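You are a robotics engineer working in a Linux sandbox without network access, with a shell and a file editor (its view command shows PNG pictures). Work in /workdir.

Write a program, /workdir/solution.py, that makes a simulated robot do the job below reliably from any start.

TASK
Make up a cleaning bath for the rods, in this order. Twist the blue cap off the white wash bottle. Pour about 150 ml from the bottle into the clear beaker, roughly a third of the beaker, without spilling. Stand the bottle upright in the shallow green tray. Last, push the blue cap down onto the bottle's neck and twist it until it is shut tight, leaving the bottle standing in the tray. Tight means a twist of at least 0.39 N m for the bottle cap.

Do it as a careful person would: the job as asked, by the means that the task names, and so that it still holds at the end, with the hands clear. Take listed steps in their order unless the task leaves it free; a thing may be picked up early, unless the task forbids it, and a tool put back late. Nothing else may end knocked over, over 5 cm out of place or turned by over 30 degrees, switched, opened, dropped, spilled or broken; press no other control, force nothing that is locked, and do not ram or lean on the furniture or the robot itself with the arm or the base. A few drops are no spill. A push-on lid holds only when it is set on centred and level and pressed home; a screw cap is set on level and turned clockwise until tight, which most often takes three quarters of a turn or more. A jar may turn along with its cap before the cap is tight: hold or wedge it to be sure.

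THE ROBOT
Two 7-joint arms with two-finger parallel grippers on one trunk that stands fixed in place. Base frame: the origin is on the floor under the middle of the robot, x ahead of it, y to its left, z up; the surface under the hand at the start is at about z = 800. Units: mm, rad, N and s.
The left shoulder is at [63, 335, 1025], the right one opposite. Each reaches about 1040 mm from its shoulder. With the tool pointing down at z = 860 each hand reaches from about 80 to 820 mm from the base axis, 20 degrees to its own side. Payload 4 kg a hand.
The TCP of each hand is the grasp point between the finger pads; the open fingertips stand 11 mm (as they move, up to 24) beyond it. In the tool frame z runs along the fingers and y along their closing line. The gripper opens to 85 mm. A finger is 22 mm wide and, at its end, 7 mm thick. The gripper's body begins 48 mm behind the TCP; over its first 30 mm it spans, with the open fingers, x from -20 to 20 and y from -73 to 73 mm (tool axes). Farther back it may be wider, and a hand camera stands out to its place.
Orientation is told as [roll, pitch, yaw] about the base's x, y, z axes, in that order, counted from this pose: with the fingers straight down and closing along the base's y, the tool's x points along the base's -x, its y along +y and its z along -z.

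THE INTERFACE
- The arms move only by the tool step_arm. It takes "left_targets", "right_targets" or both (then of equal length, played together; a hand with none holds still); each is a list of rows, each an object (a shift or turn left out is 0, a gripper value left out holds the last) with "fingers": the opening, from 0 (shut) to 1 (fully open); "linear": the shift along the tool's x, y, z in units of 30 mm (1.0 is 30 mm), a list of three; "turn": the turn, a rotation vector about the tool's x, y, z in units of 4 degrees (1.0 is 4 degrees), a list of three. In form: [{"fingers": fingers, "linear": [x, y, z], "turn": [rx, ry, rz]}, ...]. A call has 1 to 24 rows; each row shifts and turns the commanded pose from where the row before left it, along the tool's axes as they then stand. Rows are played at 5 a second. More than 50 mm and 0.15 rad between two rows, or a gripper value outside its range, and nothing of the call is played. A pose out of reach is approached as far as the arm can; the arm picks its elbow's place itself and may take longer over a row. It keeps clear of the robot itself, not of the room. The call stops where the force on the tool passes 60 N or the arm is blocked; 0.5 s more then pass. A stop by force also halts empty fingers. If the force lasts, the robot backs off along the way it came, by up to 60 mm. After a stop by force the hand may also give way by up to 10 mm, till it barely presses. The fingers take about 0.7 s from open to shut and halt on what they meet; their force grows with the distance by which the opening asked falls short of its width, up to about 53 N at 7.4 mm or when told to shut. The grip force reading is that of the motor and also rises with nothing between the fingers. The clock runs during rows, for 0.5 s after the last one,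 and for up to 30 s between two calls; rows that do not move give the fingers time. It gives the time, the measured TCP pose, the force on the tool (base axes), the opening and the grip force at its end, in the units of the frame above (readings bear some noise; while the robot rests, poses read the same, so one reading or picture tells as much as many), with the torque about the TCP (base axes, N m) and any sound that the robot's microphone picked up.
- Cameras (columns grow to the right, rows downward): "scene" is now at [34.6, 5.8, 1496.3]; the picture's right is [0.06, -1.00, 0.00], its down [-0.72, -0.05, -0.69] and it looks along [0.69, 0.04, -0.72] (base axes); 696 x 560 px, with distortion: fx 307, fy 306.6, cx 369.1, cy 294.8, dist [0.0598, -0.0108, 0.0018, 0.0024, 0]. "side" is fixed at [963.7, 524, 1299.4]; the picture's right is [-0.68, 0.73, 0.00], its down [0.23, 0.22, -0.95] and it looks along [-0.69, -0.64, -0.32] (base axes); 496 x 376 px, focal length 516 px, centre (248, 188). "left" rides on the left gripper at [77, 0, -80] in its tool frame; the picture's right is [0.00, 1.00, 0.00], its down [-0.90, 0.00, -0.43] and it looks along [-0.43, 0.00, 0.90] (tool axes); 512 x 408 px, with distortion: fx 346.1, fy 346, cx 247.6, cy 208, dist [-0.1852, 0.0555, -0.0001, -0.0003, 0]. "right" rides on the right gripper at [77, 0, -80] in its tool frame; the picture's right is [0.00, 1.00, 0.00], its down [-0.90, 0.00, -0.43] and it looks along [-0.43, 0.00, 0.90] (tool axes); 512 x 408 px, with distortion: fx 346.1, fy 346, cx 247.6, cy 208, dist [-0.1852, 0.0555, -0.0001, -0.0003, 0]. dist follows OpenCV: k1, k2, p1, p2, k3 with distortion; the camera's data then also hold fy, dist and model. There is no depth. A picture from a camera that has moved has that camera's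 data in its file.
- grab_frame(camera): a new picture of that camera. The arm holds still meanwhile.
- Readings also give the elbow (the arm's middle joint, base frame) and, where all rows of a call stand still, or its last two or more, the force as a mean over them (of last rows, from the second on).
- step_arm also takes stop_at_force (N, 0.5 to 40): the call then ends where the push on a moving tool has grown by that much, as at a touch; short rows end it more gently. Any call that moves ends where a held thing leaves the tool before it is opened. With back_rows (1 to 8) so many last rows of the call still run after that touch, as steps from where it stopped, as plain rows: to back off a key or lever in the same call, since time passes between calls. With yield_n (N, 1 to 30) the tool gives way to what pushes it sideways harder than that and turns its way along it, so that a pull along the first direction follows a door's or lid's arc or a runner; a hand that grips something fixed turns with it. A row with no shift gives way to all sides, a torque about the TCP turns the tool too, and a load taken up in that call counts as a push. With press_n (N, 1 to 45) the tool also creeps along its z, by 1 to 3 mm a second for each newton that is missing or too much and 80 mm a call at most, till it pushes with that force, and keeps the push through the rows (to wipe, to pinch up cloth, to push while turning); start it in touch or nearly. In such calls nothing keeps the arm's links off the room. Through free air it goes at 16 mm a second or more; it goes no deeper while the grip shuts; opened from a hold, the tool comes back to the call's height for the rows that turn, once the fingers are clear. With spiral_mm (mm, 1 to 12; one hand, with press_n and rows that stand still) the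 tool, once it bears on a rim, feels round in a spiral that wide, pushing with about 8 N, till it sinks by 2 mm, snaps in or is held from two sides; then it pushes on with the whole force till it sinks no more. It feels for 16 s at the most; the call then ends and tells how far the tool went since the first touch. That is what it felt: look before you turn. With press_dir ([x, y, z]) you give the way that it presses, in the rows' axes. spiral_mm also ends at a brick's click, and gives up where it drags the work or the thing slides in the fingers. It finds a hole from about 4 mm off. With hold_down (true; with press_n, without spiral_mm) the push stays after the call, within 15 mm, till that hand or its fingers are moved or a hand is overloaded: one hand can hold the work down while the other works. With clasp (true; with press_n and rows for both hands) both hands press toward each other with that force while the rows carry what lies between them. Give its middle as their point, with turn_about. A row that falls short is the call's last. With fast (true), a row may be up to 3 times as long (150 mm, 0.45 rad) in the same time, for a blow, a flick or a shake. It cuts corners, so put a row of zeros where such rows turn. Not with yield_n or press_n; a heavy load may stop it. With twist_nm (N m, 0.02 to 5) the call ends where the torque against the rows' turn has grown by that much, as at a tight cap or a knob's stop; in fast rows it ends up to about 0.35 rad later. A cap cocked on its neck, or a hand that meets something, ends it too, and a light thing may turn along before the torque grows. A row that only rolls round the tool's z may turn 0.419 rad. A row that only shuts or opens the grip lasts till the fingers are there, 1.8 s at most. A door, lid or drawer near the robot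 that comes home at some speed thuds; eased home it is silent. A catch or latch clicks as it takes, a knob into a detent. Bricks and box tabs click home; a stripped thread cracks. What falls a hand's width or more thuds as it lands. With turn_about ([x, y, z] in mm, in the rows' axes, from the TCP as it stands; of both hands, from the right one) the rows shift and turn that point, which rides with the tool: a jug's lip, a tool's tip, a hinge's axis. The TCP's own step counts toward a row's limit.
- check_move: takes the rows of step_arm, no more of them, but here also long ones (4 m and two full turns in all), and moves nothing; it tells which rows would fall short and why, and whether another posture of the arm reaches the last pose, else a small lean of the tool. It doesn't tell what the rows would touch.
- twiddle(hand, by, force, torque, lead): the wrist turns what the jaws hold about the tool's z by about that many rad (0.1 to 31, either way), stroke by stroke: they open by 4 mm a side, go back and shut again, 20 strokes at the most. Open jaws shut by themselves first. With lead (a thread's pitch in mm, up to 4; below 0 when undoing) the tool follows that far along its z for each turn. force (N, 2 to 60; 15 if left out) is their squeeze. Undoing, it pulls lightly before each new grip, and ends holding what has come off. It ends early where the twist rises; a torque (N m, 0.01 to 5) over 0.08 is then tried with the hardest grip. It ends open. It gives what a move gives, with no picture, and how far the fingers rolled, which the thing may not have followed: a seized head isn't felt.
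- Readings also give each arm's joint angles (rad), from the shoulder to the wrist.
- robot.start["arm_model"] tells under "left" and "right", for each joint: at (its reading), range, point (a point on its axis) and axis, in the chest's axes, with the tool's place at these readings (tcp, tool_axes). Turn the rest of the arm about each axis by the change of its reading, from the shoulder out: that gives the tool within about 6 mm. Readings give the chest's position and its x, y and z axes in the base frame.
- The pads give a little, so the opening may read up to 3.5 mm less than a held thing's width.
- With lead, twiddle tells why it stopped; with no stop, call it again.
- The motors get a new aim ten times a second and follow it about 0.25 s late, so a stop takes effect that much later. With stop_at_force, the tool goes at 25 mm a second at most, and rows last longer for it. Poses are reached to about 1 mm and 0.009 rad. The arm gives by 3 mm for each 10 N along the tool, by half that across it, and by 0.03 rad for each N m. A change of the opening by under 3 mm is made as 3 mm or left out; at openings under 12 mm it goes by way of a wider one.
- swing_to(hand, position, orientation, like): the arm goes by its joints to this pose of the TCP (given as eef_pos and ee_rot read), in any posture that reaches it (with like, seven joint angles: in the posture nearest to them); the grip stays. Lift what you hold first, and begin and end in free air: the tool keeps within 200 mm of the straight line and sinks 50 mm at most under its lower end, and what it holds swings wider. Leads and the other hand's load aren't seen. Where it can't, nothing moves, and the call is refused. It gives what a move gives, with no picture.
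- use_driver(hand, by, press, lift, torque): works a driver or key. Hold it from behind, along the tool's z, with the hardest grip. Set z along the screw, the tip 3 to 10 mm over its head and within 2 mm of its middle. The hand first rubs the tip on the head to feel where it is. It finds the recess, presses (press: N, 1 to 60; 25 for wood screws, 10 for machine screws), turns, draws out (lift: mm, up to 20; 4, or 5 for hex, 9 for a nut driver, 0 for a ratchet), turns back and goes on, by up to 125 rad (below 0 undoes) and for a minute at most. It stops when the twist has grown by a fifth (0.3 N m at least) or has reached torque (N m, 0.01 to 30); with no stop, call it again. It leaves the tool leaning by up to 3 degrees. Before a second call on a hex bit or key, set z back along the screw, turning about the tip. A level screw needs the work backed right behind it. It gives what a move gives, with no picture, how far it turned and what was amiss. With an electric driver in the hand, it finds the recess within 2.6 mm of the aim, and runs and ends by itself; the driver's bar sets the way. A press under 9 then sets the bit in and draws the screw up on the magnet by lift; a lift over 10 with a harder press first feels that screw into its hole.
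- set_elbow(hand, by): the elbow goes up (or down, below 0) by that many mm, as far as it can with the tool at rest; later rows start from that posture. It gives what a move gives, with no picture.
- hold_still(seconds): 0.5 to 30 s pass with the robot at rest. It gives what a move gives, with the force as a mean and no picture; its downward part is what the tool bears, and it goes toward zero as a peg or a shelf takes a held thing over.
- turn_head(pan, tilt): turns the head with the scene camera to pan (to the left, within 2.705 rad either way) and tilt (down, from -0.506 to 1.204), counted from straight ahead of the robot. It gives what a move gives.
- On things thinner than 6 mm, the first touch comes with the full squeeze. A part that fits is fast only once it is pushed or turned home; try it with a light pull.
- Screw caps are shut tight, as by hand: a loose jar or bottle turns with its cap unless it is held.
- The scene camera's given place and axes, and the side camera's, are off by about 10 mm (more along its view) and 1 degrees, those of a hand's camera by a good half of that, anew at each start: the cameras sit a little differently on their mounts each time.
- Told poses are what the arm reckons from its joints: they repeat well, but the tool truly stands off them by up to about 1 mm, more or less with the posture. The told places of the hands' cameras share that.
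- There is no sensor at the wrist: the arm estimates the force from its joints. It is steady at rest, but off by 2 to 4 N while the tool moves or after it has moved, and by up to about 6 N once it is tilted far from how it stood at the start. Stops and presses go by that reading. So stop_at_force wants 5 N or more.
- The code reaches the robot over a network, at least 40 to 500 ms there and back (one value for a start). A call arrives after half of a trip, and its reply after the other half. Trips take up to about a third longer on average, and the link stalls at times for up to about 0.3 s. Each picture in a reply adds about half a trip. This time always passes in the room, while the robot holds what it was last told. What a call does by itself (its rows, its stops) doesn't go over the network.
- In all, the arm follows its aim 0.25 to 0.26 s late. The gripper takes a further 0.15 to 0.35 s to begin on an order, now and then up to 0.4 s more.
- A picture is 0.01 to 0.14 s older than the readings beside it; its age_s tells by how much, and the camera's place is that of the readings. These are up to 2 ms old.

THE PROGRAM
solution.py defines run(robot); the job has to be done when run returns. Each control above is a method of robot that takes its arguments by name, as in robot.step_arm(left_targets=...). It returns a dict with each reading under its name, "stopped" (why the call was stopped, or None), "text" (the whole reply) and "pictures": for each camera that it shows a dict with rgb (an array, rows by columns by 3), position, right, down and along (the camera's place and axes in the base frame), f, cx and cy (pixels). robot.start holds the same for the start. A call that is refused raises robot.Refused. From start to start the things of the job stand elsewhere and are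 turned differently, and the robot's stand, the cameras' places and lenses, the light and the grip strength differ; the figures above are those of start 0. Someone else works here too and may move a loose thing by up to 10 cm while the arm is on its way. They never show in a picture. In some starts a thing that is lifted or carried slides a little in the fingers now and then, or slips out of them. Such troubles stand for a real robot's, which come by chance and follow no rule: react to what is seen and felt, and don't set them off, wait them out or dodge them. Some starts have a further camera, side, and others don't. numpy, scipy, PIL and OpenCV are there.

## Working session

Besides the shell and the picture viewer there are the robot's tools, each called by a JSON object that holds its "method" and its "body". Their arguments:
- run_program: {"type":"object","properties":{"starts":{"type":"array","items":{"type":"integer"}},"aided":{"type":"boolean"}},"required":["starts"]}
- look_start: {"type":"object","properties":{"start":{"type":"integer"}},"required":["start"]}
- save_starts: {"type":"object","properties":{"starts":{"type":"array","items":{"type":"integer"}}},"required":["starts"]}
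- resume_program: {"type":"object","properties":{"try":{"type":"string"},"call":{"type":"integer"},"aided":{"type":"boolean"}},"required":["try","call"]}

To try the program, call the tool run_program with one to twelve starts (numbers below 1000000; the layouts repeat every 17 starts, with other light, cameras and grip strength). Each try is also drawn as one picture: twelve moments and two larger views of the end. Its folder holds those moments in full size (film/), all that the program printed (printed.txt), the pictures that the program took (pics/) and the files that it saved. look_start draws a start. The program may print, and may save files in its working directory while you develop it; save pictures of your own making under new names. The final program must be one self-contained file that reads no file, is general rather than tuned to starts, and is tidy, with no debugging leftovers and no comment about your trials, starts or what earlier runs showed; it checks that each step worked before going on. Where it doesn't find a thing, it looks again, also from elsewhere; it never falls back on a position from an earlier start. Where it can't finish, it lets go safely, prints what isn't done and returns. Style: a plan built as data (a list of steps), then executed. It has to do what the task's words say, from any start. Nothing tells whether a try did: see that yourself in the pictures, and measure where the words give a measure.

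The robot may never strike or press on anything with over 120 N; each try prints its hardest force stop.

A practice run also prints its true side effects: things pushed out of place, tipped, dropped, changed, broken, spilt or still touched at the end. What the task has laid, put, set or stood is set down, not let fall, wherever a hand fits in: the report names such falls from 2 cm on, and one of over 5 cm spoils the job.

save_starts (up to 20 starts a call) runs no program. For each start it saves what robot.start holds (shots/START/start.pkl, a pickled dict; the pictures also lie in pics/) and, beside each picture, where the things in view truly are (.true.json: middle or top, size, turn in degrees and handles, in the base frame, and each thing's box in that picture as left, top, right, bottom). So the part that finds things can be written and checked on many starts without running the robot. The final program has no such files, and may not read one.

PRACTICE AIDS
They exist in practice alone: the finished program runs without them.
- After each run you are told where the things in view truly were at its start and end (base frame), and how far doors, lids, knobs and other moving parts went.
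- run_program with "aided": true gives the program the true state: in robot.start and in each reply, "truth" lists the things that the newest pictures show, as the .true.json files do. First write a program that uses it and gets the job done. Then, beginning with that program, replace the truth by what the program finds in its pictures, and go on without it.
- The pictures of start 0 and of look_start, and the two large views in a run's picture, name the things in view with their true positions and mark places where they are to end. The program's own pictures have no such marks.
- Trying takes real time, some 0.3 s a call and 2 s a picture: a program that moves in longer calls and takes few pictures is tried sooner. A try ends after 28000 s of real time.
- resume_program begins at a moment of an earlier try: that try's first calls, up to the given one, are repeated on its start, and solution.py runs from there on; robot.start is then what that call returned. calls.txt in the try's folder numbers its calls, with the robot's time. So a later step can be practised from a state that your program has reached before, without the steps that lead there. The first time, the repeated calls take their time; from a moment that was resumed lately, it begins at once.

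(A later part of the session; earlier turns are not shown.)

{"method": "run_program", "body": {"starts": [50,777001,3401,6802,10203,13604,17005,20406,23807,27208,30609,34010], "aided": true}}

```text
start 50: the program ran to its end; ended at 455 s after 210 calls; force stops 0; side effects: none; picture: runs/029_start50/film.png
truly, at the start (base frame, mm): tool wash bottle middle [728.0, -99.0, 894.0], turned 175.0 degrees; cleaning beaker middle [626.0, 108.0, 855.0], turned -48.0 degrees; green rod tray top [530.0, -162.0, 804.0], turned -162.0 degrees; oil felt tin middle [456.0, 130.0, 808.0], turned 180.0 degrees; felt oiling block middle [466.0, 250.0, 812.0], turned -165.0 degrees; bench brush middle [517.0, 347.0, 822.0], turned -160.0 degrees; rubber stamp middle [300.0, 400.0, 839.0], turned -100.0 degrees; carbide rod blank middle [335.0, -426.0, 894.0], turned 180.0 degrees; carbide rod blank middle [419.0, -426.0, 894.0], turned 180.0 degrees; bottle cap middle [728.0, -99.0, 983.0], turned 175.0 degrees; carbide rod blank middle [335.0, -468.0, 894.0], turned -110.0 degrees; green rod tray middle [530.0, -162.0, 808.0], turned -162.0 degrees; wiping cloth middle [708.0, 291.0, 801.0], its own corners [[784.0, 386.0, 802.0], [619.0, 368.0, 801.0], [634.0, 202.0, 801.0], [800.0, 220.0, 801.0]], 100% lying open
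truly, at the end (base frame, mm): tool wash bottle middle [534.0, -163.0, 903.0], turned -170.0 degrees; cleaning beaker middle [560.0, 101.0, 855.0], turned -48.0 degrees; green rod tray top [531.0, -162.0, 804.0], turned -162.0 degrees; bottle cap middle [534.0, -163.0, 992.0], turned -4.0 degrees; carbide rod blank middle [419.0, -426.0, 894.0], turned 180.0 degrees; green rod tray middle [531.0, -162.0, 808.0], turned -162.0 degrees; carbide rod blank middle [335.0, -426.0, 894.0], turned 180.0 degrees; carbide rod blank middle [335.0, -468.0, 894.0], turned -110.0 degrees; carbide rod blank middle [335.0, -510.0, 894.0], turned -40.0 degrees; aluminium rod pallet middle [382.0, -468.0, 833.0], turned 180.0 degrees; steel setting block middle [682.0, -282.0, 811.0], turned 180.0 degrees; ruby tipped master pin middle [275.0, -500.0, 852.0], turned 180.0 degrees; oil felt tin middle [456.0, 130.0, 808.0], turned 180.0 degrees; master pin stand middle [275.0, -500.0, 820.0], turned 180.0 degrees
truly, parts that move: station power selector turns from 0 (shut) to 60 (open) degrees: 60 at the start, 60 to 60 on the way, 60 at the end; ink pad lid turns from 0 (shut) to 180 (open) degrees: 180 at the start, 180 to 180 on the way, 180 at the end; reset button slides from 0 (shut) to 4 (open) mm: -0 at the start, -0 to -0 on the way, -0 at the end; demagnetiser lid turns from 0 (shut) to 105 (open) degrees: -0 at the start, -0 to -0 on the way, -0 at the end; demag button slides from 0 (shut) to 4 (open) mm: -0 at the start, -0 to -0 on the way, -0 at the end; stop button slides from 0 (shut) to 4 (open) mm: -0 at the start, -0 to -0 on the way, -0 at the end; blow button slides from 0 (shut) to 4 (open) mm: -0 at the start, -0 to -0 on the way, -0 at the end; station emergency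 stop slides from 0 (shut) to 6 (open) mm: 0 at the start, 0 to 0 on the way, 0 at the end
solution.py:626: RuntimeWarning: All-NaN slice encountered
  usual = np.nanmedian(view.sample(view.light, level_grid(*WORKPLACE, 20, BENCH)))
Setback in 'pour 150 ml into the beaker': the beaker has been moved
Done, with about 155 ml in the beaker.

start 777001: the program ran to its end; ended at 354 s after 205 calls; force stops 0; side effects: none; picture: runs/029_start777001/film.png
truly, at the start (base frame, mm): tool wash bottle middle [728.0, -99.0, 894.0], turned 175.0 degrees; cleaning beaker middle [626.0, 108.0, 855.0], turned -48.0 degrees; green rod tray top [530.0, -162.0, 804.0], turned -162.0 degrees; carbide rod blank middle [419.0, -426.0, 894.0], turned -180.0 degrees; oil felt tin middle [456.0, 130.0, 808.0], turned -180.0 degrees; carbide rod blank middle [335.0, -426.0, 894.0], turned -180.0 degrees; felt oiling block middle [466.0, 250.0, 812.0], turned -165.0 degrees; carbide rod blank middle [335.0, -468.0, 894.0], turned -110.0 degrees; bench brush middle [517.0, 347.0, 822.0], turned -160.0 degrees; carbide rod blank middle [335.0, -510.0, 894.0], turned -40.0 degrees; aluminium rod pallet middle [382.0, -468.0, 833.0], turned -180.0 degrees; green rod tray middle [530.0, -162.0, 808.0], turned -162.0 degrees; rubber stamp middle [300.0, 400.0, 839.0], turned -100.0 degrees; bottle cap middle [728.0, -99.0, 983.0], turned 175.0 degrees; ruby tipped master pin middle [275.0, -500.0, 852.0], turned -180.0 degrees; master pin stand middle [275.0, -500.0, 820.0], turned -180.0 degrees
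truly, at the end (base frame, mm): tool wash bottle middle [532.0, -163.0, 903.0], turned 155.0 degrees; cleaning beaker middle [626.0, 108.0, 855.0], turned -48.0 degrees; green rod tray top [531.0, -162.0, 804.0], turned -162.0 degrees; bottle cap middle [532.0, -163.0, 992.0], turned -15.0 degrees; carbide rod blank middle [419.0, -426.0, 894.0], turned -180.0 degrees; carbide rod blank middle [335.0, -426.0, 894.0], turned -180.0 degrees; carbide rod blank middle [335.0, -468.0, 894.0], turned -110.0 degrees; green rod tray middle [531.0, -162.0, 808.0], turned -162.0 degrees; carbide rod blank middle [335.0, -510.0, 894.0], turned -40.0 degrees; aluminium rod pallet middle [382.0, -468.0, 833.0], turned -180.0 degrees; ruby tipped master pin middle [275.0, -500.0, 852.0], turned -180.0 degrees; steel setting block middle [682.0, -282.0, 811.0], turned -180.0 degrees; master pin stand middle [275.0, -500.0, 820.0], turned -180.0 degrees; oil felt tin middle [456.0, 130.0, 808.0], turned -180.0 degrees
truly, parts that move: station power selector turns from 0 (shut) to 60 (open) degrees: 60 at the start, 60 to 60 on the way, 60 at the end; ink pad lid turns from 0 (shut) to 180 (open) degrees: 180 at the start, 180 to 180 on the way, 180 at the end; reset button slides from 0 (shut) to 4 (open) mm: -0 at the start, -0 to -0 on the way, -0 at the end; demagnetiser lid turns from 0 (shut) to 105 (open) degrees: -0 at the start, -0 to -0 on the way, -0 at the end; demag button slides from 0 (shut) to 4 (open) mm: -0 at the start, -0 to -0 on the way, -0 at the end; blow button slides from 0 (shut) to 4 (open) mm: -0 at the start, -0 to -0 on the way, -0 at the end; stop button slides from 0 (shut) to 4 (open) mm: -0 at the start, -0 to -0 on the way, -0 at the end; station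 emergency stop slides from 0 (shut) to 6 (open) mm: 0 at the start, 0 to 0 on the way, 0 at the end
Done, with about 152 ml in the beaker.

start 3401: the program ran to its end; ended at 337 s after 197 calls; force stops 0; side effects: none; picture: runs/029_start3401/film.png
truly, at the start (base frame, mm): tool wash bottle middle [681.0, -38.0, 894.0], turned 34.0 degrees; cleaning beaker middle [756.0, 189.0, 855.0], turned 93.0 degrees; green rod tray top [529.0, 67.0, 804.0], turned 44.0 degrees; carbide rod blank middle [469.0, -377.0, 894.0], turned 180.0 degrees; carbide rod blank middle [385.0, -376.0, 894.0], turned 180.0 degrees; bottle cap middle [681.0, -38.0, 983.0], turned 34.0 degrees; carbide rod blank middle [385.0, -418.0, 894.0], turned -110.0 degrees; carbide rod blank middle [385.0, -460.0, 894.0], turned -40.0 degrees; aluminium rod pallet middle [432.0, -419.0, 833.0], turned 180.0 degrees; oil felt tin middle [330.0, 258.0, 808.0], turned 180.0 degrees; ruby tipped master pin middle [325.0, -450.0, 852.0], turned 180.0 degrees; green rod tray middle [529.0, 67.0, 808.0], turned 44.0 degrees; felt oiling block middle [340.0, 378.0, 812.0], turned -165.0 degrees; master pin stand middle [325.0, -450.0, 820.0], turned 180.0 degrees; steel setting block middle [732.0, -232.0, 811.0], turned 180.0 degrees; rubber stamp middle [350.0, 450.0, 839.0], turned -100.0 degrees
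truly, at the end (base frame, mm): tool wash bottle middle [530.0, 65.0, 903.0], turned 47.0 degrees; cleaning beaker middle [756.0, 189.0, 855.0], turned 93.0 degrees; green rod tray top [529.0, 66.0, 804.0], turned 44.0 degrees; bottle cap middle [530.0, 65.0, 992.0], turned -175.0 degrees; green rod tray middle [529.0, 66.0, 808.0], turned 44.0 degrees; steel setting block middle [732.0, -232.0, 811.0], turned 180.0 degrees; oil felt tin middle [330.0, 258.0, 808.0], turned 180.0 degrees; bench brush middle [567.0, 397.0, 822.0], turned -160.0 degrees; carbide rod blank middle [469.0, -377.0, 894.0], turned 180.0 degrees; station power selector middle [888.0, 150.0, 895.0], turned to 60.0 degrees (shut 0.0, open 60.0)
truly, parts that move: station power selector turns from 0 (shut) to 60 (open) degrees: 60 at the start, 60 to 60 on the way, 60 at the end; demagnetiser lid turns from 0 (shut) to 105 (open) degrees: -0 at the start, -0 to -0 on the way, -0 at the end; ink pad lid turns from 0 (shut) to 180 (open) degrees: 180 at the start, 180 to 180 on the way, 180 at the end; reset button slides from 0 (shut) to 4 (open) mm: -0 at the start, -0 to -0 on the way, -0 at the end; demag button slides from 0 (shut) to 4 (open) mm: -0 at the start, -0 to -0 on the way, -0 at the end; stop button slides from 0 (shut) to 4 (open) mm: -0 at the start, -0 to -0 on the way, -0 at the end; blow button slides from 0 (shut) to 4 (open) mm: -0 at the start, -0 to -0 on the way, -0 at the end; station emergency stop slides from 0 (shut) to 6 (open) mm: 0 at the start, 0 to 0 on the way, 0 at the end
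Done, with about 149 ml in the beaker.

start 6802: the program ran to its end; ended at 340 s after 198 calls; force stops 0; side effects: none; picture: runs/029_start6802/film.png
truly, at the start (base frame, mm): tool wash bottle middle [641.0, -10.0, 894.0], turned -81.0 degrees; cleaning beaker middle [487.0, 89.0, 855.0], turned 111.0 degrees; green rod tray top [287.0, -102.0, 804.0], turned -79.0 degrees; bottle cap middle [641.0, -10.0, 983.0], turned -81.0 degrees; felt oiling block middle [290.0, 202.0, 812.0], turned -165.0 degrees; green rod tray middle [287.0, -102.0, 808.0], turned -79.0 degrees; oil felt tin middle [280.0, 82.0, 808.0], turned 180.0 degrees; carbide rod blank middle [335.0, -376.0, 894.0], turned 180.0 degrees; carbide rod blank middle [419.0, -376.0, 894.0], turned 180.0 degrees; carbide rod blank middle [335.0, -418.0, 894.0], turned -110.0 degrees; bench brush middle [517.0, 397.0, 822.0], turned -160.0 degrees; carbide rod blank middle [335.0, -460.0, 894.0], turned -40.0 degrees; aluminium rod pallet middle [382.0, -418.0, 833.0], turned 180.0 degrees
truly, at the end (base frame, mm): tool wash bottle middle [286.0, -102.0, 903.0], turned -44.0 degrees; cleaning beaker middle [487.0, 89.0, 855.0], turned 111.0 degrees; green rod tray top [289.0, -102.0, 804.0], turned -79.0 degrees; bottle cap middle [286.0, -102.0, 992.0], turned 19.0 degrees; carbide rod blank middle [335.0, -376.0, 894.0], turned 180.0 degrees; green rod tray middle [289.0, -102.0, 808.0], turned -79.0 degrees; carbide rod blank middle [419.0, -376.0, 894.0], turned 180.0 degrees; carbide rod blank middle [335.0, -418.0, 894.0], turned -110.0 degrees; carbide rod blank middle [335.0, -460.0, 894.0], turned -40.0 degrees; aluminium rod pallet middle [382.0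, -418.0, 833.0], turned 180.0 degrees; oil felt tin middle [280.0, 82.0, 808.0], turned 180.0 degrees; ruby tipped master pin middle [275.0, -450.0, 852.0], turned 180.0 degrees; master pin stand middle [275.0, -450.0, 820.0], turned 180.0 degrees
truly, parts that move: station power selector turns from 0 (shut) to 60 (open) degrees: 60 at the start, 60 to 60 on the way, 60 at the end; reset button slides from 0 (shut) to 4 (open) mm: -0 at the start, -0 to -0 on the way, -0 at the end; demag button slides from 0 (shut) to 4 (open) mm: -0 at the start, -0 to -0 on the way, -0 at the end; ink pad lid turns from 0 (shut) to 180 (open) degrees: 180 at the start, 180 to 180 on the way, 180 at the end; demagnetiser lid turns from 0 (shut) to 105 (open) degrees: -0 at the start, -0 to -0 on the way, -0 at the end; stop button slides from 0 (shut) to 4 (open) mm: -0 at the start, -0 to -0 on the way, -0 at the end; blow button slides from 0 (shut) to 4 (open) mm: -0 at the start, -0 to -0 on the way, -0 at the end; station emergency stop slides from 0 (shut) to 6 (open) mm: 0 at the start, 0 to 0 on the way, 0 at the end
Done, with about 156 ml in the beaker.

start 10203: the program ran to its end; ended at 431 s after 200 calls; force stops 0; side effects: none; picture: runs/029_start10203/film.png
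truly, at the start (base frame, mm): tool wash bottle middle [788.0, -75.0, 894.0], turned -36.0 degrees; cleaning beaker middle [656.0, 110.0, 855.0], turned -143.0 degrees; green rod tray top [562.0, -111.0, 804.0], turned 112.0 degrees; carbide rod blank middle [385.0, -376.0, 894.0], turned 180.0 degrees; carbide rod blank middle [469.0, -377.0, 894.0], turned 180.0 degrees; carbide rod blank middle [385.0, -418.0, 894.0], turned -110.0 degrees; oil felt tin middle [376.0, 180.0, 808.0], turned 180.0 degrees; green rod tray middle [562.0, -111.0, 808.0], turned 112.0 degrees; felt oiling block middle [386.0, 300.0, 812.0], turned -165.0 degrees; carbide rod blank middle [385.0, -460.0, 894.0], turned -40.0 degrees; aluminium rod pallet middle [432.0, -419.0, 833.0], turned 180.0 degrees; ruby tipped master pin middle [325.0, -450.0, 852.0], turned 180.0 degrees; bench brush middle [567.0, 397.0, 822.0], turned -160.0 degrees; bottle cap middle [788.0, -75.0, 983.0], turned -36.0 degrees; master pin stand middle [325.0, -450.0, 820.0], turned 180.0 degrees; rubber stamp middle [350.0, 450.0, 839.0], turned -100.0 degrees
truly, at the end (base frame, mm): tool wash bottle middle [564.0, -113.0, 903.0], turned -44.0 degrees; cleaning beaker middle [656.0, 110.0, 855.0], turned -143.0 degrees; green rod tray top [562.0, -111.0, 804.0], turned 112.0 degrees; bottle cap middle [564.0, -113.0, 992.0], turned 19.0 degrees; carbide rod blank middle [469.0, -377.0, 894.0], turned 180.0 degrees; carbide rod blank middle [385.0, -376.0, 894.0], turned 180.0 degrees; carbide rod blank middle [385.0, -418.0, 894.0], turned -110.0 degrees; green rod tray middle [562.0, -111.0, 808.0], turned 112.0 degrees; carbide rod blank middle [385.0, -460.0, 894.0], turned -40.0 degrees; aluminium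 rod pallet middle [432.0, -419.0, 833.0], turned 180.0 degrees; ruby tipped master pin middle [325.0, -450.0, 852.0], turned 180.0 degrees; steel setting block middle [732.0, -232.0, 811.0], turned 180.0 degrees; master pin stand middle [325.0, -450.0, 820.0], turned 180.0 degrees; oil felt tin middle [376.0, 180.0, 808.0], turned 180.0 degrees
truly, parts that move: station power selector turns from 0 (shut) to 60 (open) degrees: 60 at the start, 60 to 60 on the way, 60 at the end; demagnetiser lid turns from 0 (shut) to 105 (open) degrees: -0 at the start, -0 to -0 on the way, -0 at the end; station emergency stop slides from 0 (shut) to 6 (open) mm: 0 at the start, 0 to 0 on the way, 0 at the end; reset button slides from 0 (shut) to 4 (open) mm: -0 at the start, -0 to -0 on the way, -0 at the end; demag button slides from 0 (shut) to 4 (open) mm: -0 at the start, -0 to -0 on the way, -0 at the end; stop button slides from 0 (shut) to 4 (open) mm: -0 at the start, -0 to -0 on the way, -0 at the end; ink pad lid turns from 0 (shut) to 180 (open) degrees: 180 at the start, 180 to 180 on the way, 180 at the end; blow button slides from 0 (shut) to 4 (open) mm: -0 at the start, -0 to -0 on the way, -0 at the end
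Done, with about 146 ml in the beaker.

start 13604: the program ran to its end; ended at 404 s after 253 calls; force stops 0; side effects: none; picture: runs/029_start13604/film.png
truly, at the start (base frame, mm): tool wash bottle middle [648.0, -81.0, 894.0], turned 159.0 degrees; cleaning beaker middle [546.0, 144.0, 855.0], turned -66.0 degrees; green rod tray top [298.0, -152.0, 804.0], turned -157.0 degrees; bottle cap middle [648.0, -81.0, 983.0], turned 159.0 degrees; felt oiling block middle [290.0, 145.0, 812.0], turned -165.0 degrees; oil felt tin middle [280.0, 25.0, 808.0], turned 180.0 degrees; bench brush middle [517.0, 397.0, 822.0], turned -160.0 degrees; carbide rod blank middle [335.0, -376.0, 894.0], turned 180.0 degrees; carbide rod blank middle [419.0, -376.0, 894.0], turned 180.0 degrees; carbide rod blank middle [335.0, -418.0, 894.0], turned -110.0 degrees; green rod tray middle [298.0, -152.0, 808.0], turned -157.0 degrees; carbide rod blank middle [335.0, -460.0, 894.0], turned -40.0 degrees; rubber stamp middle [300.0, 450.0, 839.0], turned -100.0 degrees
truly, at the end (base frame, mm): tool wash bottle middle [301.0, -158.0, 903.0], turned -150.0 degrees; cleaning beaker middle [546.0, 144.0, 855.0], turned -66.0 degrees; green rod tray top [298.0, -152.0, 804.0], turned -157.0 degrees; bottle cap middle [301.0, -158.0, 992.0], turned -125.0 degrees; carbide rod blank middle [335.0, -376.0, 894.0], turned 180.0 degrees; carbide rod blank middle [419.0, -376.0, 894.0], turned 180.0 degrees; carbide rod blank middle [335.0, -418.0, 894.0], turned -110.0 degrees; green rod tray middle [298.0, -152.0, 808.0], turned -157.0 degrees; carbide rod blank middle [335.0, -460.0, 894.0], turned -40.0 degrees; aluminium rod pallet middle [382.0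, -418.0, 833.0], turned 180.0 degrees; ruby tipped master pin middle [275.0, -450.0, 852.0], turned 180.0 degrees; master pin stand middle [275.0, -450.0, 820.0], turned 180.0 degrees; oil felt tin middle [280.0, 25.0, 808.0], turned 180.0 degrees; felt oiling block middle [290.0, 145.0, 812.0], turned -165.0 degrees; steel setting block middle [682.0, -232.0, 811.0], turned 180.0 degrees
truly, parts that move: station power selector turns from 0 (shut) to 60 (open) degrees: 60 at the start, 60 to 60 on the way, 60 at the end; demag button slides from 0 (shut) to 4 (open) mm: -0 at the start, -0 to -0 on the way, -0 at the end; reset button slides from 0 (shut) to 4 (open) mm: -0 at the start, -0 to -0 on the way, -0 at the end; ink pad lid turns from 0 (shut) to 180 (open) degrees: 180 at the start, 180 to 180 on the way, 180 at the end; demagnetiser lid turns from 0 (shut) to 105 (open) degrees: -0 at the start, -0 to -0 on the way, -0 at the end; stop button slides from 0 (shut) to 4 (open) mm: -0 at the start, -0 to -0 on the way, -0 at the end; blow button slides from 0 (shut) to 4 (open) mm: -0 at the start, -0 to -0 on the way, -0 at the end; station emergency stop slides from 0 (shut) to 6 (open) mm: 0 at the start, 0 to 0 on the way, 0 at the end
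Setback in 'pour 150 ml into the beaker': the bottle has slid in the fingers
Setback in 'stand the bottle in the tray': the bottle has slid in the fingers
Done, with about 157 ml in the beaker.

start 17005: the program ran to its end; ended at 340 s after 184 calls; force stops 0; side effects: none; picture: runs/029_start17005/film.png
truly, at the start (base frame, mm): tool wash bottle middle [526.0, -188.0, 894.0], turned 95.0 degrees; cleaning beaker middle [585.0, 73.0, 855.0], turned 16.0 degrees; green rod tray top [392.0, -172.0, 804.0], turned -109.0 degrees; bottle cap middle [526.0, -188.0, 983.0], turned 95.0 degrees; carbide rod blank middle [335.0, -376.0, 894.0], turned 180.0 degrees; carbide rod blank middle [419.0, -376.0, 894.0], turned 180.0 degrees; carbide rod blank middle [335.0, -418.0, 894.0], turned -110.0 degrees; carbide rod blank middle [335.0, -460.0, 894.0], turned -40.0 degrees; aluminium rod pallet middle [382.0, -418.0, 833.0], turned 180.0 degrees; green rod tray middle [392.0, -172.0, 808.0], turned -109.0 degrees; ruby tipped master pin middle [275.0, -450.0, 852.0], turned 180.0 degrees; master pin stand middle [275.0, -450.0, 820.0], turned 180.0 degrees; felt oiling block middle [290.0, 128.0, 812.0], turned -165.0 degrees; oil felt tin middle [280.0, 8.0, 808.0], turned 180.0 degrees
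truly, at the end (base frame, mm): tool wash bottle middle [391.0, -177.0, 903.0], turned 74.0 degrees; cleaning beaker middle [585.0, 73.0, 855.0], turned 16.0 degrees; green rod tray top [392.0, -172.0, 804.0], turned -109.0 degrees; bottle cap middle [391.0, -177.0, 992.0], turned -91.0 degrees; carbide rod blank middle [335.0, -376.0, 894.0], turned 180.0 degrees; carbide rod blank middle [335.0, -418.0, 894.0], turned -110.0 degrees; carbide rod blank middle [419.0, -376.0, 894.0], turned 180.0 degrees; carbide rod blank middle [335.0, -460.0, 894.0], turned -40.0 degrees; aluminium rod pallet middle [382.0, -418.0, 833.0], turned 180.0 degrees; green rod tray middle [392.0, -172.0, 808.0], turned -109.0 degrees; ruby tipped master pin middle [275.0, -450.0, 852.0], turned 180.0 degrees; master pin stand middle [275.0, -450.0, 820.0], turned 180.0 degrees; oil felt tin middle [280.0, 8.0, 808.0], turned 180.0 degrees; felt oiling block middle [290.0, 128.0, 812.0], turned -165.0 degrees; steel setting block middle [682.0, -232.0, 811.0], turned 180.0 degrees
truly, parts that move: station power selector turns from 0 (shut) to 60 (open) degrees: 60 at the start, 60 to 60 on the way, 60 at the end; demag button slides from 0 (shut) to 4 (open) mm: -0 at the start, -0 to -0 on the way, -0 at the end; demagnetiser lid turns from 0 (shut) to 105 (open) degrees: -0 at the start, -0 to -0 on the way, -0 at the end; reset button slides from 0 (shut) to 4 (open) mm: -0 at the start, -0 to -0 on the way, -0 at the end; machine hatch door slides from 0 (shut) to 370 (open) mm: 0 at the start, 0 to 0 on the way, 0 at the end
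Done, with about 152 ml in the beaker.

start 20406: the program ran to its end; ended at 393 s after 193 calls; force stops 0; side effects: none; picture: runs/029_start20406/film.png
truly, at the start (base frame, mm): tool wash bottle middle [527.0, -92.0, 894.0], turned 88.0 degrees; cleaning beaker middle [403.0, 30.0, 855.0], turned 76.0 degrees; green rod tray top [351.0, -143.0, 804.0], turned -37.0 degrees; bottle cap middle [527.0, -92.0, 983.0], turned 88.0 degrees; carbide rod blank middle [369.0, -376.0, 894.0], turned 180.0 degrees; carbide rod blank middle [285.0, -376.0, 894.0], turned 180.0 degrees; oil felt tin middle [230.0, 81.0, 808.0], turned 180.0 degrees; felt oiling block middle [240.0, 201.0, 812.0], turned -165.0 degrees; carbide rod blank middle [285.0, -418.0, 894.0], turned -110.0 degrees; green rod tray middle [351.0, -143.0, 808.0], turned -37.0 degrees; station power selector middle [788.0, 150.0, 895.0], turned to 60.0 degrees (shut 0.0, open 60.0); bench brush middle [467.0, 397.0, 822.0], turned -160.0 degrees; carbide rod blank middle [285.0, -460.0, 894.0], turned -40.0 degrees; aluminium rod pallet middle [332.0, -418.0, 833.0], turned 180.0 degrees
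truly, at the end (base frame, mm): tool wash bottle middle [352.0, -142.0, 903.0], turned 134.0 degrees; cleaning beaker middle [403.0, 30.0, 855.0], turned 76.0 degrees; green rod tray top [351.0, -143.0, 804.0], turned -37.0 degrees; bottle cap middle [352.0, -142.0, 992.0], turned 164.0 degrees; carbide rod blank middle [369.0, -376.0, 894.0], turned 180.0 degrees; carbide rod blank middle [285.0, -376.0, 894.0], turned 180.0 degrees; green rod tray middle [351.0, -143.0, 808.0], turned -37.0 degrees; carbide rod blank middle [285.0, -418.0, 894.0], turned -110.0 degrees; aluminium rod pallet middle [332.0, -418.0, 833.0], turned 180.0 degrees; carbide rod blank middle [285.0, -460.0, 894.0], turned -40.0 degrees; steel setting block middle [632.0, -232.0, 811.0], turned 180.0 degrees; ruby tipped master pin middle [225.0, -450.0, 852.0], turned 180.0 degrees; master pin stand middle [225.0, -450.0, 820.0], turned 180.0 degrees; oil felt tin middle [230.0, 81.0, 808.0], turned 180.0 degrees
truly, parts that move: station power selector turns from 0 (shut) to 60 (open) degrees: 60 at the start, 60 to 60 on the way, 60 at the end; demag button slides from 0 (shut) to 4 (open) mm: -0 at the start, -0 to -0 on the way, -0 at the end; reset button slides from 0 (shut) to 4 (open) mm: -0 at the start, -0 to -0 on the way, -0 at the end; blow button slides from 0 (shut) to 4 (open) mm: -0 at the start, -0 to -0 on the way, -0 at the end; demagnetiser lid turns from 0 (shut) to 105 (open) degrees: -0 at the start, -0 to -0 on the way, -0 at the end; station emergency stop slides from 0 (shut) to 6 (open) mm: 0 at the start, 0 to 0 on the way, 0 at the end
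Done, with about 144 ml in the beaker.

start 23807: the program ran to its end; ended at 306 s after 196 calls; force stops 0; side effects: none; picture: runs/029_start23807/film.png
truly, at the start (base frame, mm): tool wash bottle middle [559.0, -232.0, 894.0], turned 133.0 degrees; cleaning beaker middle [594.0, -85.0, 855.0], turned -115.0 degrees; green rod tray top [376.0, -158.0, 804.0], turned -175.0 degrees; bottle cap middle [559.0, -232.0, 983.0], turned 133.0 degrees; carbide rod blank middle [385.0, -426.0, 894.0], turned 180.0 degrees; carbide rod blank middle [385.0, -468.0, 894.0], turned -110.0 degrees; carbide rod blank middle [469.0, -427.0, 894.0], turned 180.0 degrees; carbide rod blank middle [385.0, -510.0, 894.0], turned -40.0 degrees; aluminium rod pallet middle [432.0, -469.0, 833.0], turned 180.0 degrees; ruby tipped master pin middle [325.0, -500.0, 852.0], turned 180.0 degrees; felt oiling block middle [340.0, 98.0, 812.0], turned -165.0 degrees; oil felt tin middle [330.0, -22.0, 808.0], turned 180.0 degrees; green rod tray middle [376.0, -158.0, 808.0], turned -175.0 degrees; master pin stand middle [325.0, -500.0, 820.0], turned 180.0 degrees
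truly, at the end (base frame, mm): tool wash bottle middle [374.0, -158.0, 903.0], turned 165.0 degrees; cleaning beaker middle [594.0, -85.0, 855.0], turned -115.0 degrees; green rod tray top [376.0, -158.0, 804.0], turned -175.0 degrees; bottle cap middle [374.0, -158.0, 992.0], turned 62.0 degrees; carbide rod blank middle [385.0, -426.0, 894.0], turned 180.0 degrees; carbide rod blank middle [469.0, -427.0, 894.0], turned 180.0 degrees; green rod tray middle [376.0, -158.0, 808.0], turned -175.0 degrees; carbide rod blank middle [385.0, -468.0, 894.0], turned -110.0 degrees; carbide rod blank middle [385.0, -510.0, 894.0], turned -40.0 degrees; aluminium rod pallet middle [432.0, -469.0, 833.0], turned 180.0 degrees; oil felt tin middle [330.0, -22.0, 808.0], turned 180.0 degrees; ruby tipped master pin middle [325.0, -500.0, 852.0], turned 180.0 degrees; master pin stand middle [325.0, -500.0, 820.0], turned 180.0 degrees; felt oiling block middle [340.0, 98.0, 812.0], turned -165.0 degrees; steel setting block middle [732.0, -282.0, 811.0], turned 180.0 degrees
truly, parts that move: station power selector turns from 0 (shut) to 60 (open) degrees: 60 at the start, 60 to 60 on the way, 60 at the end; ink pad lid turns from 0 (shut) to 180 (open) degrees: 180 at the start, 180 to 180 on the way, 180 at the end; demagnetiser lid turns from 0 (shut) to 105 (open) degrees: -0 at the start, -0 to -0 on the way, -0 at the end
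Done, with about 158 ml in the beaker.

start 27208: the program ran to its end; ended at 331 s after 185 calls; force stops 0; side effects: none; picture: runs/029_start27208/film.png
truly, at the start (base frame, mm): tool wash bottle middle [475.0, 4.0, 894.0], turned -8.0 degrees; cleaning beaker middle [644.0, 136.0, 855.0], turned -61.0 degrees; green rod tray top [468.0, 153.0, 804.0], turned 93.0 degrees; bottle cap middle [475.0, 4.0, 983.0], turned -8.0 degrees; carbide rod blank middle [419.0, -326.0, 894.0], turned -180.0 degrees; carbide rod blank middle [335.0, -326.0, 894.0], turned -180.0 degrees; carbide rod blank middle [335.0, -368.0, 894.0], turned -110.0 degrees; aluminium rod pallet middle [382.0, -368.0, 833.0], turned -180.0 degrees; carbide rod blank middle [335.0, -410.0, 894.0], turned -40.0 degrees; steel setting block middle [682.0, -182.0, 811.0], turned -180.0 degrees; ruby tipped master pin middle [275.0, -400.0, 852.0], turned -180.0 degrees; oil felt tin middle [280.0, 299.0, 808.0], turned -180.0 degrees; green rod tray middle [468.0, 153.0, 808.0], turned 93.0 degrees; master pin stand middle [275.0, -400.0, 820.0], turned -180.0 degrees
truly, at the end (base frame, mm): tool wash bottle middle [468.0, 153.0, 903.0], turned 16.0 degrees; cleaning beaker middle [644.0, 136.0, 855.0], turned -61.0 degrees; green rod tray top [468.0, 153.0, 804.0], turned 93.0 degrees; bottle cap middle [468.0, 153.0, 992.0], turned 159.0 degrees; green rod tray middle [468.0, 153.0, 808.0], turned 93.0 degrees; station power selector middle [838.0, 200.0, 895.0], turned to 60.0 degrees (shut 0.0, open 60.0); bench brush middle [517.0, 447.0, 822.0], turned -160.0 degrees; oil felt tin middle [280.0, 299.0, 808.0], turned -180.0 degrees; steel setting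 block middle [682.0, -182.0, 811.0], turned -180.0 degrees; felt oiling block middle [290.0, 419.0, 812.0], turned -165.0 degrees
truly, parts that move: station power selector turns from 0 (shut) to 60 (open) degrees: 60 at the start, 60 to 60 on the way, 60 at the end; demag button slides from 0 (shut) to 4 (open) mm: -0 at the start, -0 to -0 on the way, -0 at the end; reset button slides from 0 (shut) to 4 (open) mm: -0 at the start, -0 to -0 on the way, -0 at the end; stop button slides from 0 (shut) to 4 (open) mm: -0 at the start, -0 to -0 on the way, -0 at the end; blow button slides from 0 (shut) to 4 (open) mm: -0 at the start, -0 to -0 on the way, -0 at the end; demagnetiser lid turns from 0 (shut) to 105 (open) degrees: -0 at the start, -0 to -0 on the way, -0 at the end; ink pad lid turns from 0 (shut) to 180 (open) degrees: 180 at the start, 180 to 180 on the way, 180 at the end
Done, with about 155 ml in the beaker.

start 30609: the program ran to its end; ended at 321 s after 182 calls; force stops 0; side effects: none; picture: runs/029_start30609/film.png
truly, at the start (base frame, mm): tool wash bottle middle [546.0, 66.0, 894.0], turned -145.0 degrees; cleaning beaker middle [655.0, 184.0, 855.0], turned -105.0 degrees; green rod tray top [294.0, 73.0, 804.0], turned -147.0 degrees; bottle cap middle [546.0, 66.0, 983.0], turned -145.0 degrees; felt oiling block middle [290.0, 359.0, 812.0], turned -165.0 degrees; green rod tray middle [294.0, 73.0, 808.0], turned -147.0 degrees; oil felt tin middle [280.0, 239.0, 808.0], turned 180.0 degrees; bench brush middle [517.0, 397.0, 822.0], turned -160.0 degrees; carbide rod blank middle [335.0, -376.0, 894.0], turned 180.0 degrees; carbide rod blank middle [419.0, -376.0, 894.0], turned 180.0 degrees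; rubber stamp middle [300.0, 450.0, 839.0], turned -100.0 degrees; carbide rod blank middle [335.0, -418.0, 894.0], turned -110.0 degrees
truly, at the end (base frame, mm): tool wash bottle middle [296.0, 69.0, 903.0], turned -105.0 degrees; cleaning beaker middle [655.0, 184.0, 855.0], turned -105.0 degrees; green rod tray top [294.0, 73.0, 804.0], turned -146.0 degrees; bottle cap middle [296.0, 69.0, 992.0], turned -64.0 degrees; green rod tray middle [294.0, 73.0, 808.0], turned -146.0 degrees; oil felt tin middle [280.0, 239.0, 808.0], turned 180.0 degrees; felt oiling block middle [290.0, 359.0, 812.0], turned -165.0 degrees; carbide rod blank middle [335.0, -376.0, 894.0], turned 180.0 degrees
truly, parts that move: station power selector turns from 0 (shut) to 60 (open) degrees: 60 at the start, 60 to 60 on the way, 60 at the end; demag button slides from 0 (shut) to 4 (open) mm: -0 at the start, -0 to -0 on the way, -0 at the end; ink pad lid turns from 0 (shut) to 180 (open) degrees: 180 at the start, 180 to 180 on the way, 180 at the end; reset button slides from 0 (shut) to 4 (open) mm: -0 at the start, -0 to -0 on the way, -0 at the end; demagnetiser lid turns from 0 (shut) to 105 (open) degrees: -0 at the start, -0 to -0 on the way, -0 at the end; stop button slides from 0 (shut) to 4 (open) mm: -0 at the start, -0 to -0 on the way, -0 at the end; blow button slides from 0 (shut) to 4 (open) mm: -0 at the start, -0 to -0 on the way, -0 at the end; station emergency stop slides from 0 (shut) to 6 (open) mm: 0 at the start, 0 to 0 on the way, 0 at the end
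Done, with about 158 ml in the beaker.

start 34010: the program ran to its end; ended at 303 s after 183 calls; force stops 0; side effects: none; picture: runs/029_start34010/film.png
truly, at the start (base frame, mm): tool wash bottle middle [572.0, -85.0, 894.0], turned -139.0 degrees; cleaning beaker middle [309.0, 6.0, 855.0], turned 93.0 degrees; green rod tray top [369.0, -181.0, 804.0], turned 64.0 degrees; bottle cap middle [572.0, -85.0, 983.0], turned -139.0 degrees; carbide rod blank middle [419.0, -376.0, 894.0], turned 180.0 degrees; carbide rod blank middle [335.0, -376.0, 894.0], turned 180.0 degrees; carbide rod blank middle [335.0, -418.0, 894.0], turned -110.0 degrees; carbide rod blank middle [335.0, -460.0, 894.0], turned -40.0 degrees; green rod tray middle [369.0, -181.0, 808.0], turned 64.0 degrees; aluminium rod pallet middle [382.0, -418.0, 833.0], turned 180.0 degrees; oil felt tin middle [280.0, 131.0, 808.0], turned 180.0 degrees; ruby tipped master pin middle [275.0, -450.0, 852.0], turned 180.0 degrees; felt oiling block middle [290.0, 251.0, 812.0], turned -165.0 degrees; master pin stand middle [275.0, -450.0, 820.0], turned 180.0 degrees
truly, at the end (base frame, mm): tool wash bottle middle [369.0, -181.0, 903.0], turned -167.0 degrees; cleaning beaker middle [309.0, 6.0, 855.0], turned 93.0 degrees; green rod tray top [369.0, -181.0, 804.0], turned 64.0 degrees; bottle cap middle [369.0, -181.0, 992.0], turned -152.0 degrees; green rod tray middle [369.0, -181.0, 808.0], turned 64.0 degrees; carbide rod blank middle [335.0, -376.0, 894.0], turned 180.0 degrees; carbide rod blank middle [419.0, -376.0, 894.0], turned 180.0 degrees; carbide rod blank middle [335.0, -418.0, 894.0], turned -110.0 degrees; carbide rod blank middle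 [335.0, -460.0, 894.0], turned -40.0 degrees; aluminium rod pallet middle [382.0, -418.0, 833.0], turned 180.0 degrees; ruby tipped master pin middle [275.0, -450.0, 852.0], turned 180.0 degrees; oil felt tin middle [280.0, 131.0, 808.0], turned 180.0 degrees; master pin stand middle [275.0, -450.0, 820.0], turned 180.0 degrees; steel setting block middle [682.0, -232.0, 811.0], turned 180.0 degrees
truly, parts that move: station power selector turns from 0 (shut) to 60 (open) degrees: 60 at the start, 60 to 60 on the way, 60 at the end; demag button slides from 0 (shut) to 4 (open) mm: -0 at the start, -0 to -0 on the way, -0 at the end; demagnetiser lid turns from 0 (shut) to 105 (open) degrees: -0 at the start, -0 to -0 on the way, -0 at the end; reset button slides from 0 (shut) to 4 (open) mm: -0 at the start, -0 to -0 on the way, -0 at the end
Done, with about 157 ml in the beaker.
```

```bash
cd /workdir; W=130 ./lg 029_start50 | head -60; grep -n "PIC" runs/029_start50/log.txt | grep -o '^[0-9]*:[0-9]* PIC [0-9]* [a-z]*\|"beaker": \[\[[^]]*\]' | paste -sd' ' | sed 's/ \([0-9]*:[0-9]* PIC\)/\n\1/g' | sed -n 14,36p; sed -n 1,32p runs/029_start50/log.txt | cut -c1-220
```

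```text
== 029_start50
 find bottle [727.28 -98.94 800. ] 0.93
 find beaker [626.75 107.53 800. ] 0.76
 find tray [ 530.05 -161.78 809. ] 0.68
 plan left [8.63] {'grip': [729, -99, 895, 345], 'shift': [542, -9, 930, 375], 'to beaker': [570, 209, 930, 390], 'to tray': [532,
 plan right [inf] {'grip': [729, -99, 895, 0], 'shift': [542, -10, 930, 0], 'to beaker': [629, -9, 930, 0], 'to tray': [532, -163,
 plan left [8.63] {'grip': [729, -99, 895, 345], 'shift': [542, -9, 930, 375], 'to beaker': [570, 209, 930, 390], 'to tray': [532,
 find bottle [727.09 -97.42 800. ] 0.88
 find bottle [727.85 -97.03 800. ] 0.79
 see bottle [ 728.42 -100.03 800. ] 0.9
 see bottle [ 728.1 -100.4 800. ] 0.93
 plan left [7.53] {'shift': [541, -9, 930, 405], 'to beaker': [570, 209, 930, 390], 'to tray': [532, -162, 930, 360]}
42 step_arm 113.5  STOP stopped in row 12 (left hand): the force on the tool changed by as much as was asked; the 
 see bottle [540.4 -10.86 800. ] 0.87
 see cap [540.93 -9.18 991. ] 0.84
 see cap [541.07 -9.31 991. ] 0.81
54 twiddle 153.1 {'hand': 'right', 'by': -12.0, 'force': 50, 'lead': -4.0} STOP it has come off its thread and is still held -4.73
 cap and mouth [541.43 -8.86 988. ] 0.91 [-1.98 0.23 5.1 0.01] 0.89
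 plan left [6.28] {'to beaker': [571, 210, 930, 390], 'to tray': [532, -162, 930, 360]}
59 step_arm 165.9  STOP stopped in row 7 (right hand): the force on the tool changed by as much as was asked; the 
 plan left [6.34] {'to beaker': [571, 210, 930, 390], 'to tray': [532, -162, 930, 360]}
 by way of rest
 find beaker [559.43 102.25 800. ] 0.71
 find beaker [559.44 103.05 800. ] 0.61
PRINT Setback in 'pour 150 ml into the beaker': the beaker has been moved
 plan left [8.55] {'to beaker': [448, 136, 930, 435], 'to tray': [532, -162, 930, 345]}
 find beaker [559.24 103.53 800. ] 0.51
 find beaker [558.84 105.4 800. ] 0.89
 beaker [559.2 104.99 800. ] 0.69
 pour 80.0 34.61 0.0
 pour 83.0 93.64 94.61
 pour 84.69 138.43 127.46
 pour 85.04 154.72 145.37
 pour 85.04 154.72 154.72
 plan left [1.67] {'to tray': [532, -162, 930, 360]}
 find tray [ 528.45 -160.43 809. ] 0.78
 find tray [ 520.25 -163.93 809. ] 0.59
160 step_arm 331.8  STOP stopped in row 9 (left hand): the force on the tool changed by as much as was asked; the c 
 see bottle [ 533.55 -163.43 809. ] 0.85
 find tray [ 520.45 -163.96 809. ] 0.56
 find cap [ 572.01 -277.58 800. ] 0.73
 loose cap [ 570.16 -280.23 800. ] None 0.78 False
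 by way of rest
178 swing_to REFUSED it found no way there; nothing moved
 cap and mouth [ 534.96 -162.32 997. ] 0.87 [-0.09 0.33 8.69 0.01] 0.88
184 step_arm 387.8  STOP stopped in row 7 (right hand): the force on the tool changed by as much as was asked; the 
 height 7.51
 height 7.41
 height 5.21
 turned [0.73 0.33 7.59] -0.0 3.14 False
 see cap [ 534.51 -162.25 1001. ] 0.77
 see cap [ 535.1 -163.11 1001. ] 0.76
197 twiddle 430.2 {'hand': 'right', 'by': 10.0, 'force': 30, 'torque': 0.6, 'lead': 4.0} STOP the twist at the wrist rose to the t
 twiddled the twist at the wrist rose to the torque asked for 4.41
 see cap [ 534.04 -162.22 1000. ] 0.78
 find bottle [ 534. -161.06 809. ] 0.88
 find tray [ 526.81 -157.72 809. ] 0.6
 end [ 534. -161.06 809. ] [ 526.81 -157.72 809. ]
PRINT Done, with about 155 ml in the beaker.
cpu 54.678573101000005
49:27 PIC 14 left "beaker": [[626.0, 108.0, 855.0]
53:29 PIC 15 left "beaker": [[626.0, 108.0, 855.0]
65:34 PIC 16 right "beaker": [[626.0, 108.0, 855.0]
66:35 PIC 17 left "beaker": [[626.0, 108.0, 855.0]
71:37 PIC 18 right "beaker": [[626.0, 108.0, 855.0]
72:38 PIC 19 left "beaker": [[626.0, 108.0, 855.0]
77:40 PIC 20 right "beaker": [[626.0, 108.0, 855.0]
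78:41 PIC 21 left "beaker": [[626.0, 108.0, 855.0]
85:44 PIC 22 left "beaker": [[626.0, 108.0, 855.0]
96:49 PIC 23 right "beaker": [[560.0, 101.0, 855.0]
100:51 PIC 24 right "beaker": [[560.0, 101.0, 855.0]
110:56 PIC 25 right "beaker": [[560.0, 101.0, 855.0]
133:65 PIC 26 right "beaker": [[560.0, 101.0, 855.0]
134:66 PIC 27 scene "beaker": [[560.0, 101.0, 855.0]
139:68 PIC 28 right "beaker": [[560.0, 101.0, 855.0]
140:69 PIC 29 scene "beaker": [[560.0, 101.0, 855.0]
149:72 PIC 30 right "beaker": [[560.0, 101.0, 855.0]
150:73 PIC 31 scene "beaker": [[560.0, 101.0, 855.0]
154:75 PIC 32 right "beaker": [[560.0, 101.0, 855.0]
155:76 PIC 33 left "beaker": [[560.0, 101.0, 855.0]
160:78 PIC 34 right "beaker": [[560.0, 101.0, 855.0]
161:79 PIC 35 left "beaker": [[560.0, 101.0, 855.0]
166:81 PIC 36 right "beaker": [[560.0, 101.0, 855.0]
1 turn_head 1.4 {'pan': 0.0, 'tilt': 0.85}   
2 swing_to 4.3 {'hand': 'left', 'position': [427.0, 167.0, 1163.0], 'orientation': [-0.37, -0.1, 0.18], 'like': [0.15, 0.03, -0.03, 1.53, -0.32, 1.37, 2.84]}    
      l [427.1, 167.2, 1163.0] [-0.366, -0.096, 0.176] F[0.4, -2.6, -0.8] Tz0.12 o85.1 g0.0 q[0.04, 0.03, -0.14, 1.52, -0.31, 1.38, 2.83]
3 swing_to 6.6 {'hand': 'right', 'position': [427.0, -167.0, 1163.0], 'orientation': [0.37, -0.1, -0.18], 'like': [0.15, 0.03, -0.03, 1.53, -0.32, 1.37, 2.84]}    
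      r [427.1, -167.0, 1162.9] [0.37, -0.094, -0.176] F[0.4, 1.6, 0.6] Tz-0.22 o85.1 g0.1 q[0.31, 0.02, 0.14, 1.53, -0.32, 1.38, 2.84]
4 PIC 1 left {"bottle": [[728.0, -99.0, 894.0], 0], "beaker": [[626.0, 108.0, 855.0], 0], "cap": [[728.0, -99.0, 983.0], 0], "tray": [[530.0, -162.0, 808.0], 0]}
5 PIC 2 right {"bottle": [[728.0, -99.0, 894.0], 0], "beaker": [[626.0, 108.0, 855.0], 0], "cap": [[728.0, -99.0, 983.0], 0], "tray": [[530.0, -162.0, 808.0], 0]}
6 swing_to 11.7 {'hand': 'left', 'position': [403.0, 158.0, 1119.0], 'orientation': [-0.05, 0.78, 1.44], 'like': [-0.08, 0.14, 0.06, 1.76, -0.78, 1.47, 2.0]}    
      l [403.1, 158.1, 1118.9] [-0.052, 0.785, 1.442] F[0.0, -3.0, 0.4] Tz0.33 o85.1 g0.1 q[-0.12, 0.15, 0.02, 1.76, -0.78, 1.47, 2.0]
7 swing_to 15.3 {'hand': 'right', 'position': [403.0, -158.0, 1119.0], 'orientation': [0.05, 0.78, -1.44], 'like': [-0.08, 0.14, 0.06, 1.76, -0.78, 1.47, 2.0]}    
      r [403.3, -158.2, 1119.3] [0.047, 0.785, -1.447] F[2.0, 3.3, 1.6] Tz-0.06 o85.1 g0.1 q[-0.08, 0.15, 0.06, 1.76, -0.78, 1.47, 2.0]
8 PIC 3 left {"bottle": [[728.0, -99.0, 894.0], 0], "beaker": [[626.0, 108.0, 855.0], 0], "tray": [[530.0, -162.0, 808.0], 0], "cap": [[728.0, -99.0, 983.0], 0]}
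9 PIC 4 right {"bottle": [[728.0, -99.0, 894.0], 0], "beaker": [[626.0, 108.0, 855.0], 0], "tray": [[530.0, -162.0, 808.0], 0], "cap": [[728.0, -99.0, 983.0], 0]}
10 swing_to 18.9 {'hand': 'left', 'position': [580.0, 286.0, 1114.0], 'orientation': [-0.3, 0.58, 1.73], 'like': [-0.14, 0.27, 0.15, 1.53, -0.69, 1.17, 1.83]}    
      l [580.3, 286.7, 1114.1] [-0.297, 0.581, 1.721] F[0.8, -3.2, -0.2] Tz0.41 o85.1 g0.1 q[-0.16, 0.27, 0.12, 1.52, -0.69, 1.17, 1.82]
11 swing_to 21.1 {'hand': 'right', 'position': [580.0, -286.0, 1114.0], 'orientation': [0.3, 0.58, -1.73], 'like': [-0.14, 0.27, 0.15, 1.53, -0.69, 1.17, 1.83]}    
      r [580.2, -286.3, 1113.5] [0.299, 0.585, -1.724] F[1.4, 2.6, 1.0] Tz-0.16 o85.1 g0.2 q[-0.13, 0.27, 0.16, 1.53, -0.7, 1.17, 1.83]
12 PIC 5 left {"bottle": [[728.0, -99.0, 894.0], 0], "beaker": [[626.0, 108.0, 855.0], 0], "cap": [[728.0, -99.0, 983.0], 0], "tray": [[530.0, -162.0, 808.0], 0]}
13 PIC 6 right {"bottle": [[728.0, -99.0, 894.0], 0], "beaker": [[626.0, 108.0, 855.0], 0], "cap": [[728.0, -99.0, 983.0], 0], "tray": [[530.0, -162.0, 808.0], 0]}
14 swing_to 29.5 {'hand': 'left', 'position': [456.0, 328.0, 1110.0], 'orientation': [0.0, 0.14, -2.97], 'like': [0.35, 0.09, 0.36, 1.57, -0.01, 1.35, -0.16]}    
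      l [456.1, 327.8, 1109.9] [0.002, 0.143, -2.965] F[0.0, -3.6, -0.7] Tz0.04 o85.1 g0.0 q[0.25, 0.09, 0.26, 1.57, 0.0, 1.34, -0.18]
15 swing_to 36.4 {'hand': 'right', 'position': [456.0, -328.0, 1110.0], 'orientation': [0.0, 0.14, 2.97], 'like': [0.35, 0.09, 0.36, 1.57, -0.01, 1.35, -0.16]}    
      r [456.0, -328.1, 1109.9] [-0.001, 0.141, 2.967] F[1.3, -0.6, 0.0] Tz0.01 o85.1 g0.0 q[0.28, 0.09, 0.29, 1.57, -0.0, 1.34, -0.17]
16 PIC 7 left {"bottle": [[728.0, -99.0, 894.0], 0], "beaker": [[626.0, 108.0, 855.0], 0], "tray": [[530.0, -162.0, 808.0], 0], "cap": [[728.0, -99.0, 983.0], 0]}
17 PIC 8 right {"bottle": [[728.0, -99.0, 894.0], 0], "beaker": [[626.0, 108.0, 855.0], 0], "tray": [[530.0, -162.0, 808.0], 0], "cap": [[728.0, -99.0, 983.0], 0]}
18 PIC 9 scene {"bottle": [[728.0, -99.0, 894.0], 0], "beaker": [[626.0, 108.0, 855.0], 0], "tray": [[530.0, -162.0, 808.0], 0], "cap": [[728.0, -99.0, 983.0], 0]}
   NOTE find bottle [727.28 -98.94 800.  ] 0.93
   NOTE find beaker [626.75 107.53 800.  ] 0.76
   NOTE find tray [ 530.05 -161.78  809.  ] 0.68
   NOTE plan left [8.63] {'grip': [729, -99, 895, 345], 'shift': [542, -9, 930, 375], 'to beaker': [570, 209, 930, 390], 'to tray': [532, -162, 930, 345]}
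   NOTE plan right [inf] {'grip': [729, -99, 895, 0], 'shift': [542, -10, 930, 0], 'to beaker': [629, -9, 930, 0], 'to tray': [532, -163, 930, -30]}
   NOTE plan left [8.63] {'grip': [729, -99, 895, 345], 'shift': [542, -9, 930, 375], 'to beaker': [570, 209, 930, 390], 'to tray': [532, -162, 930, 345]}
```

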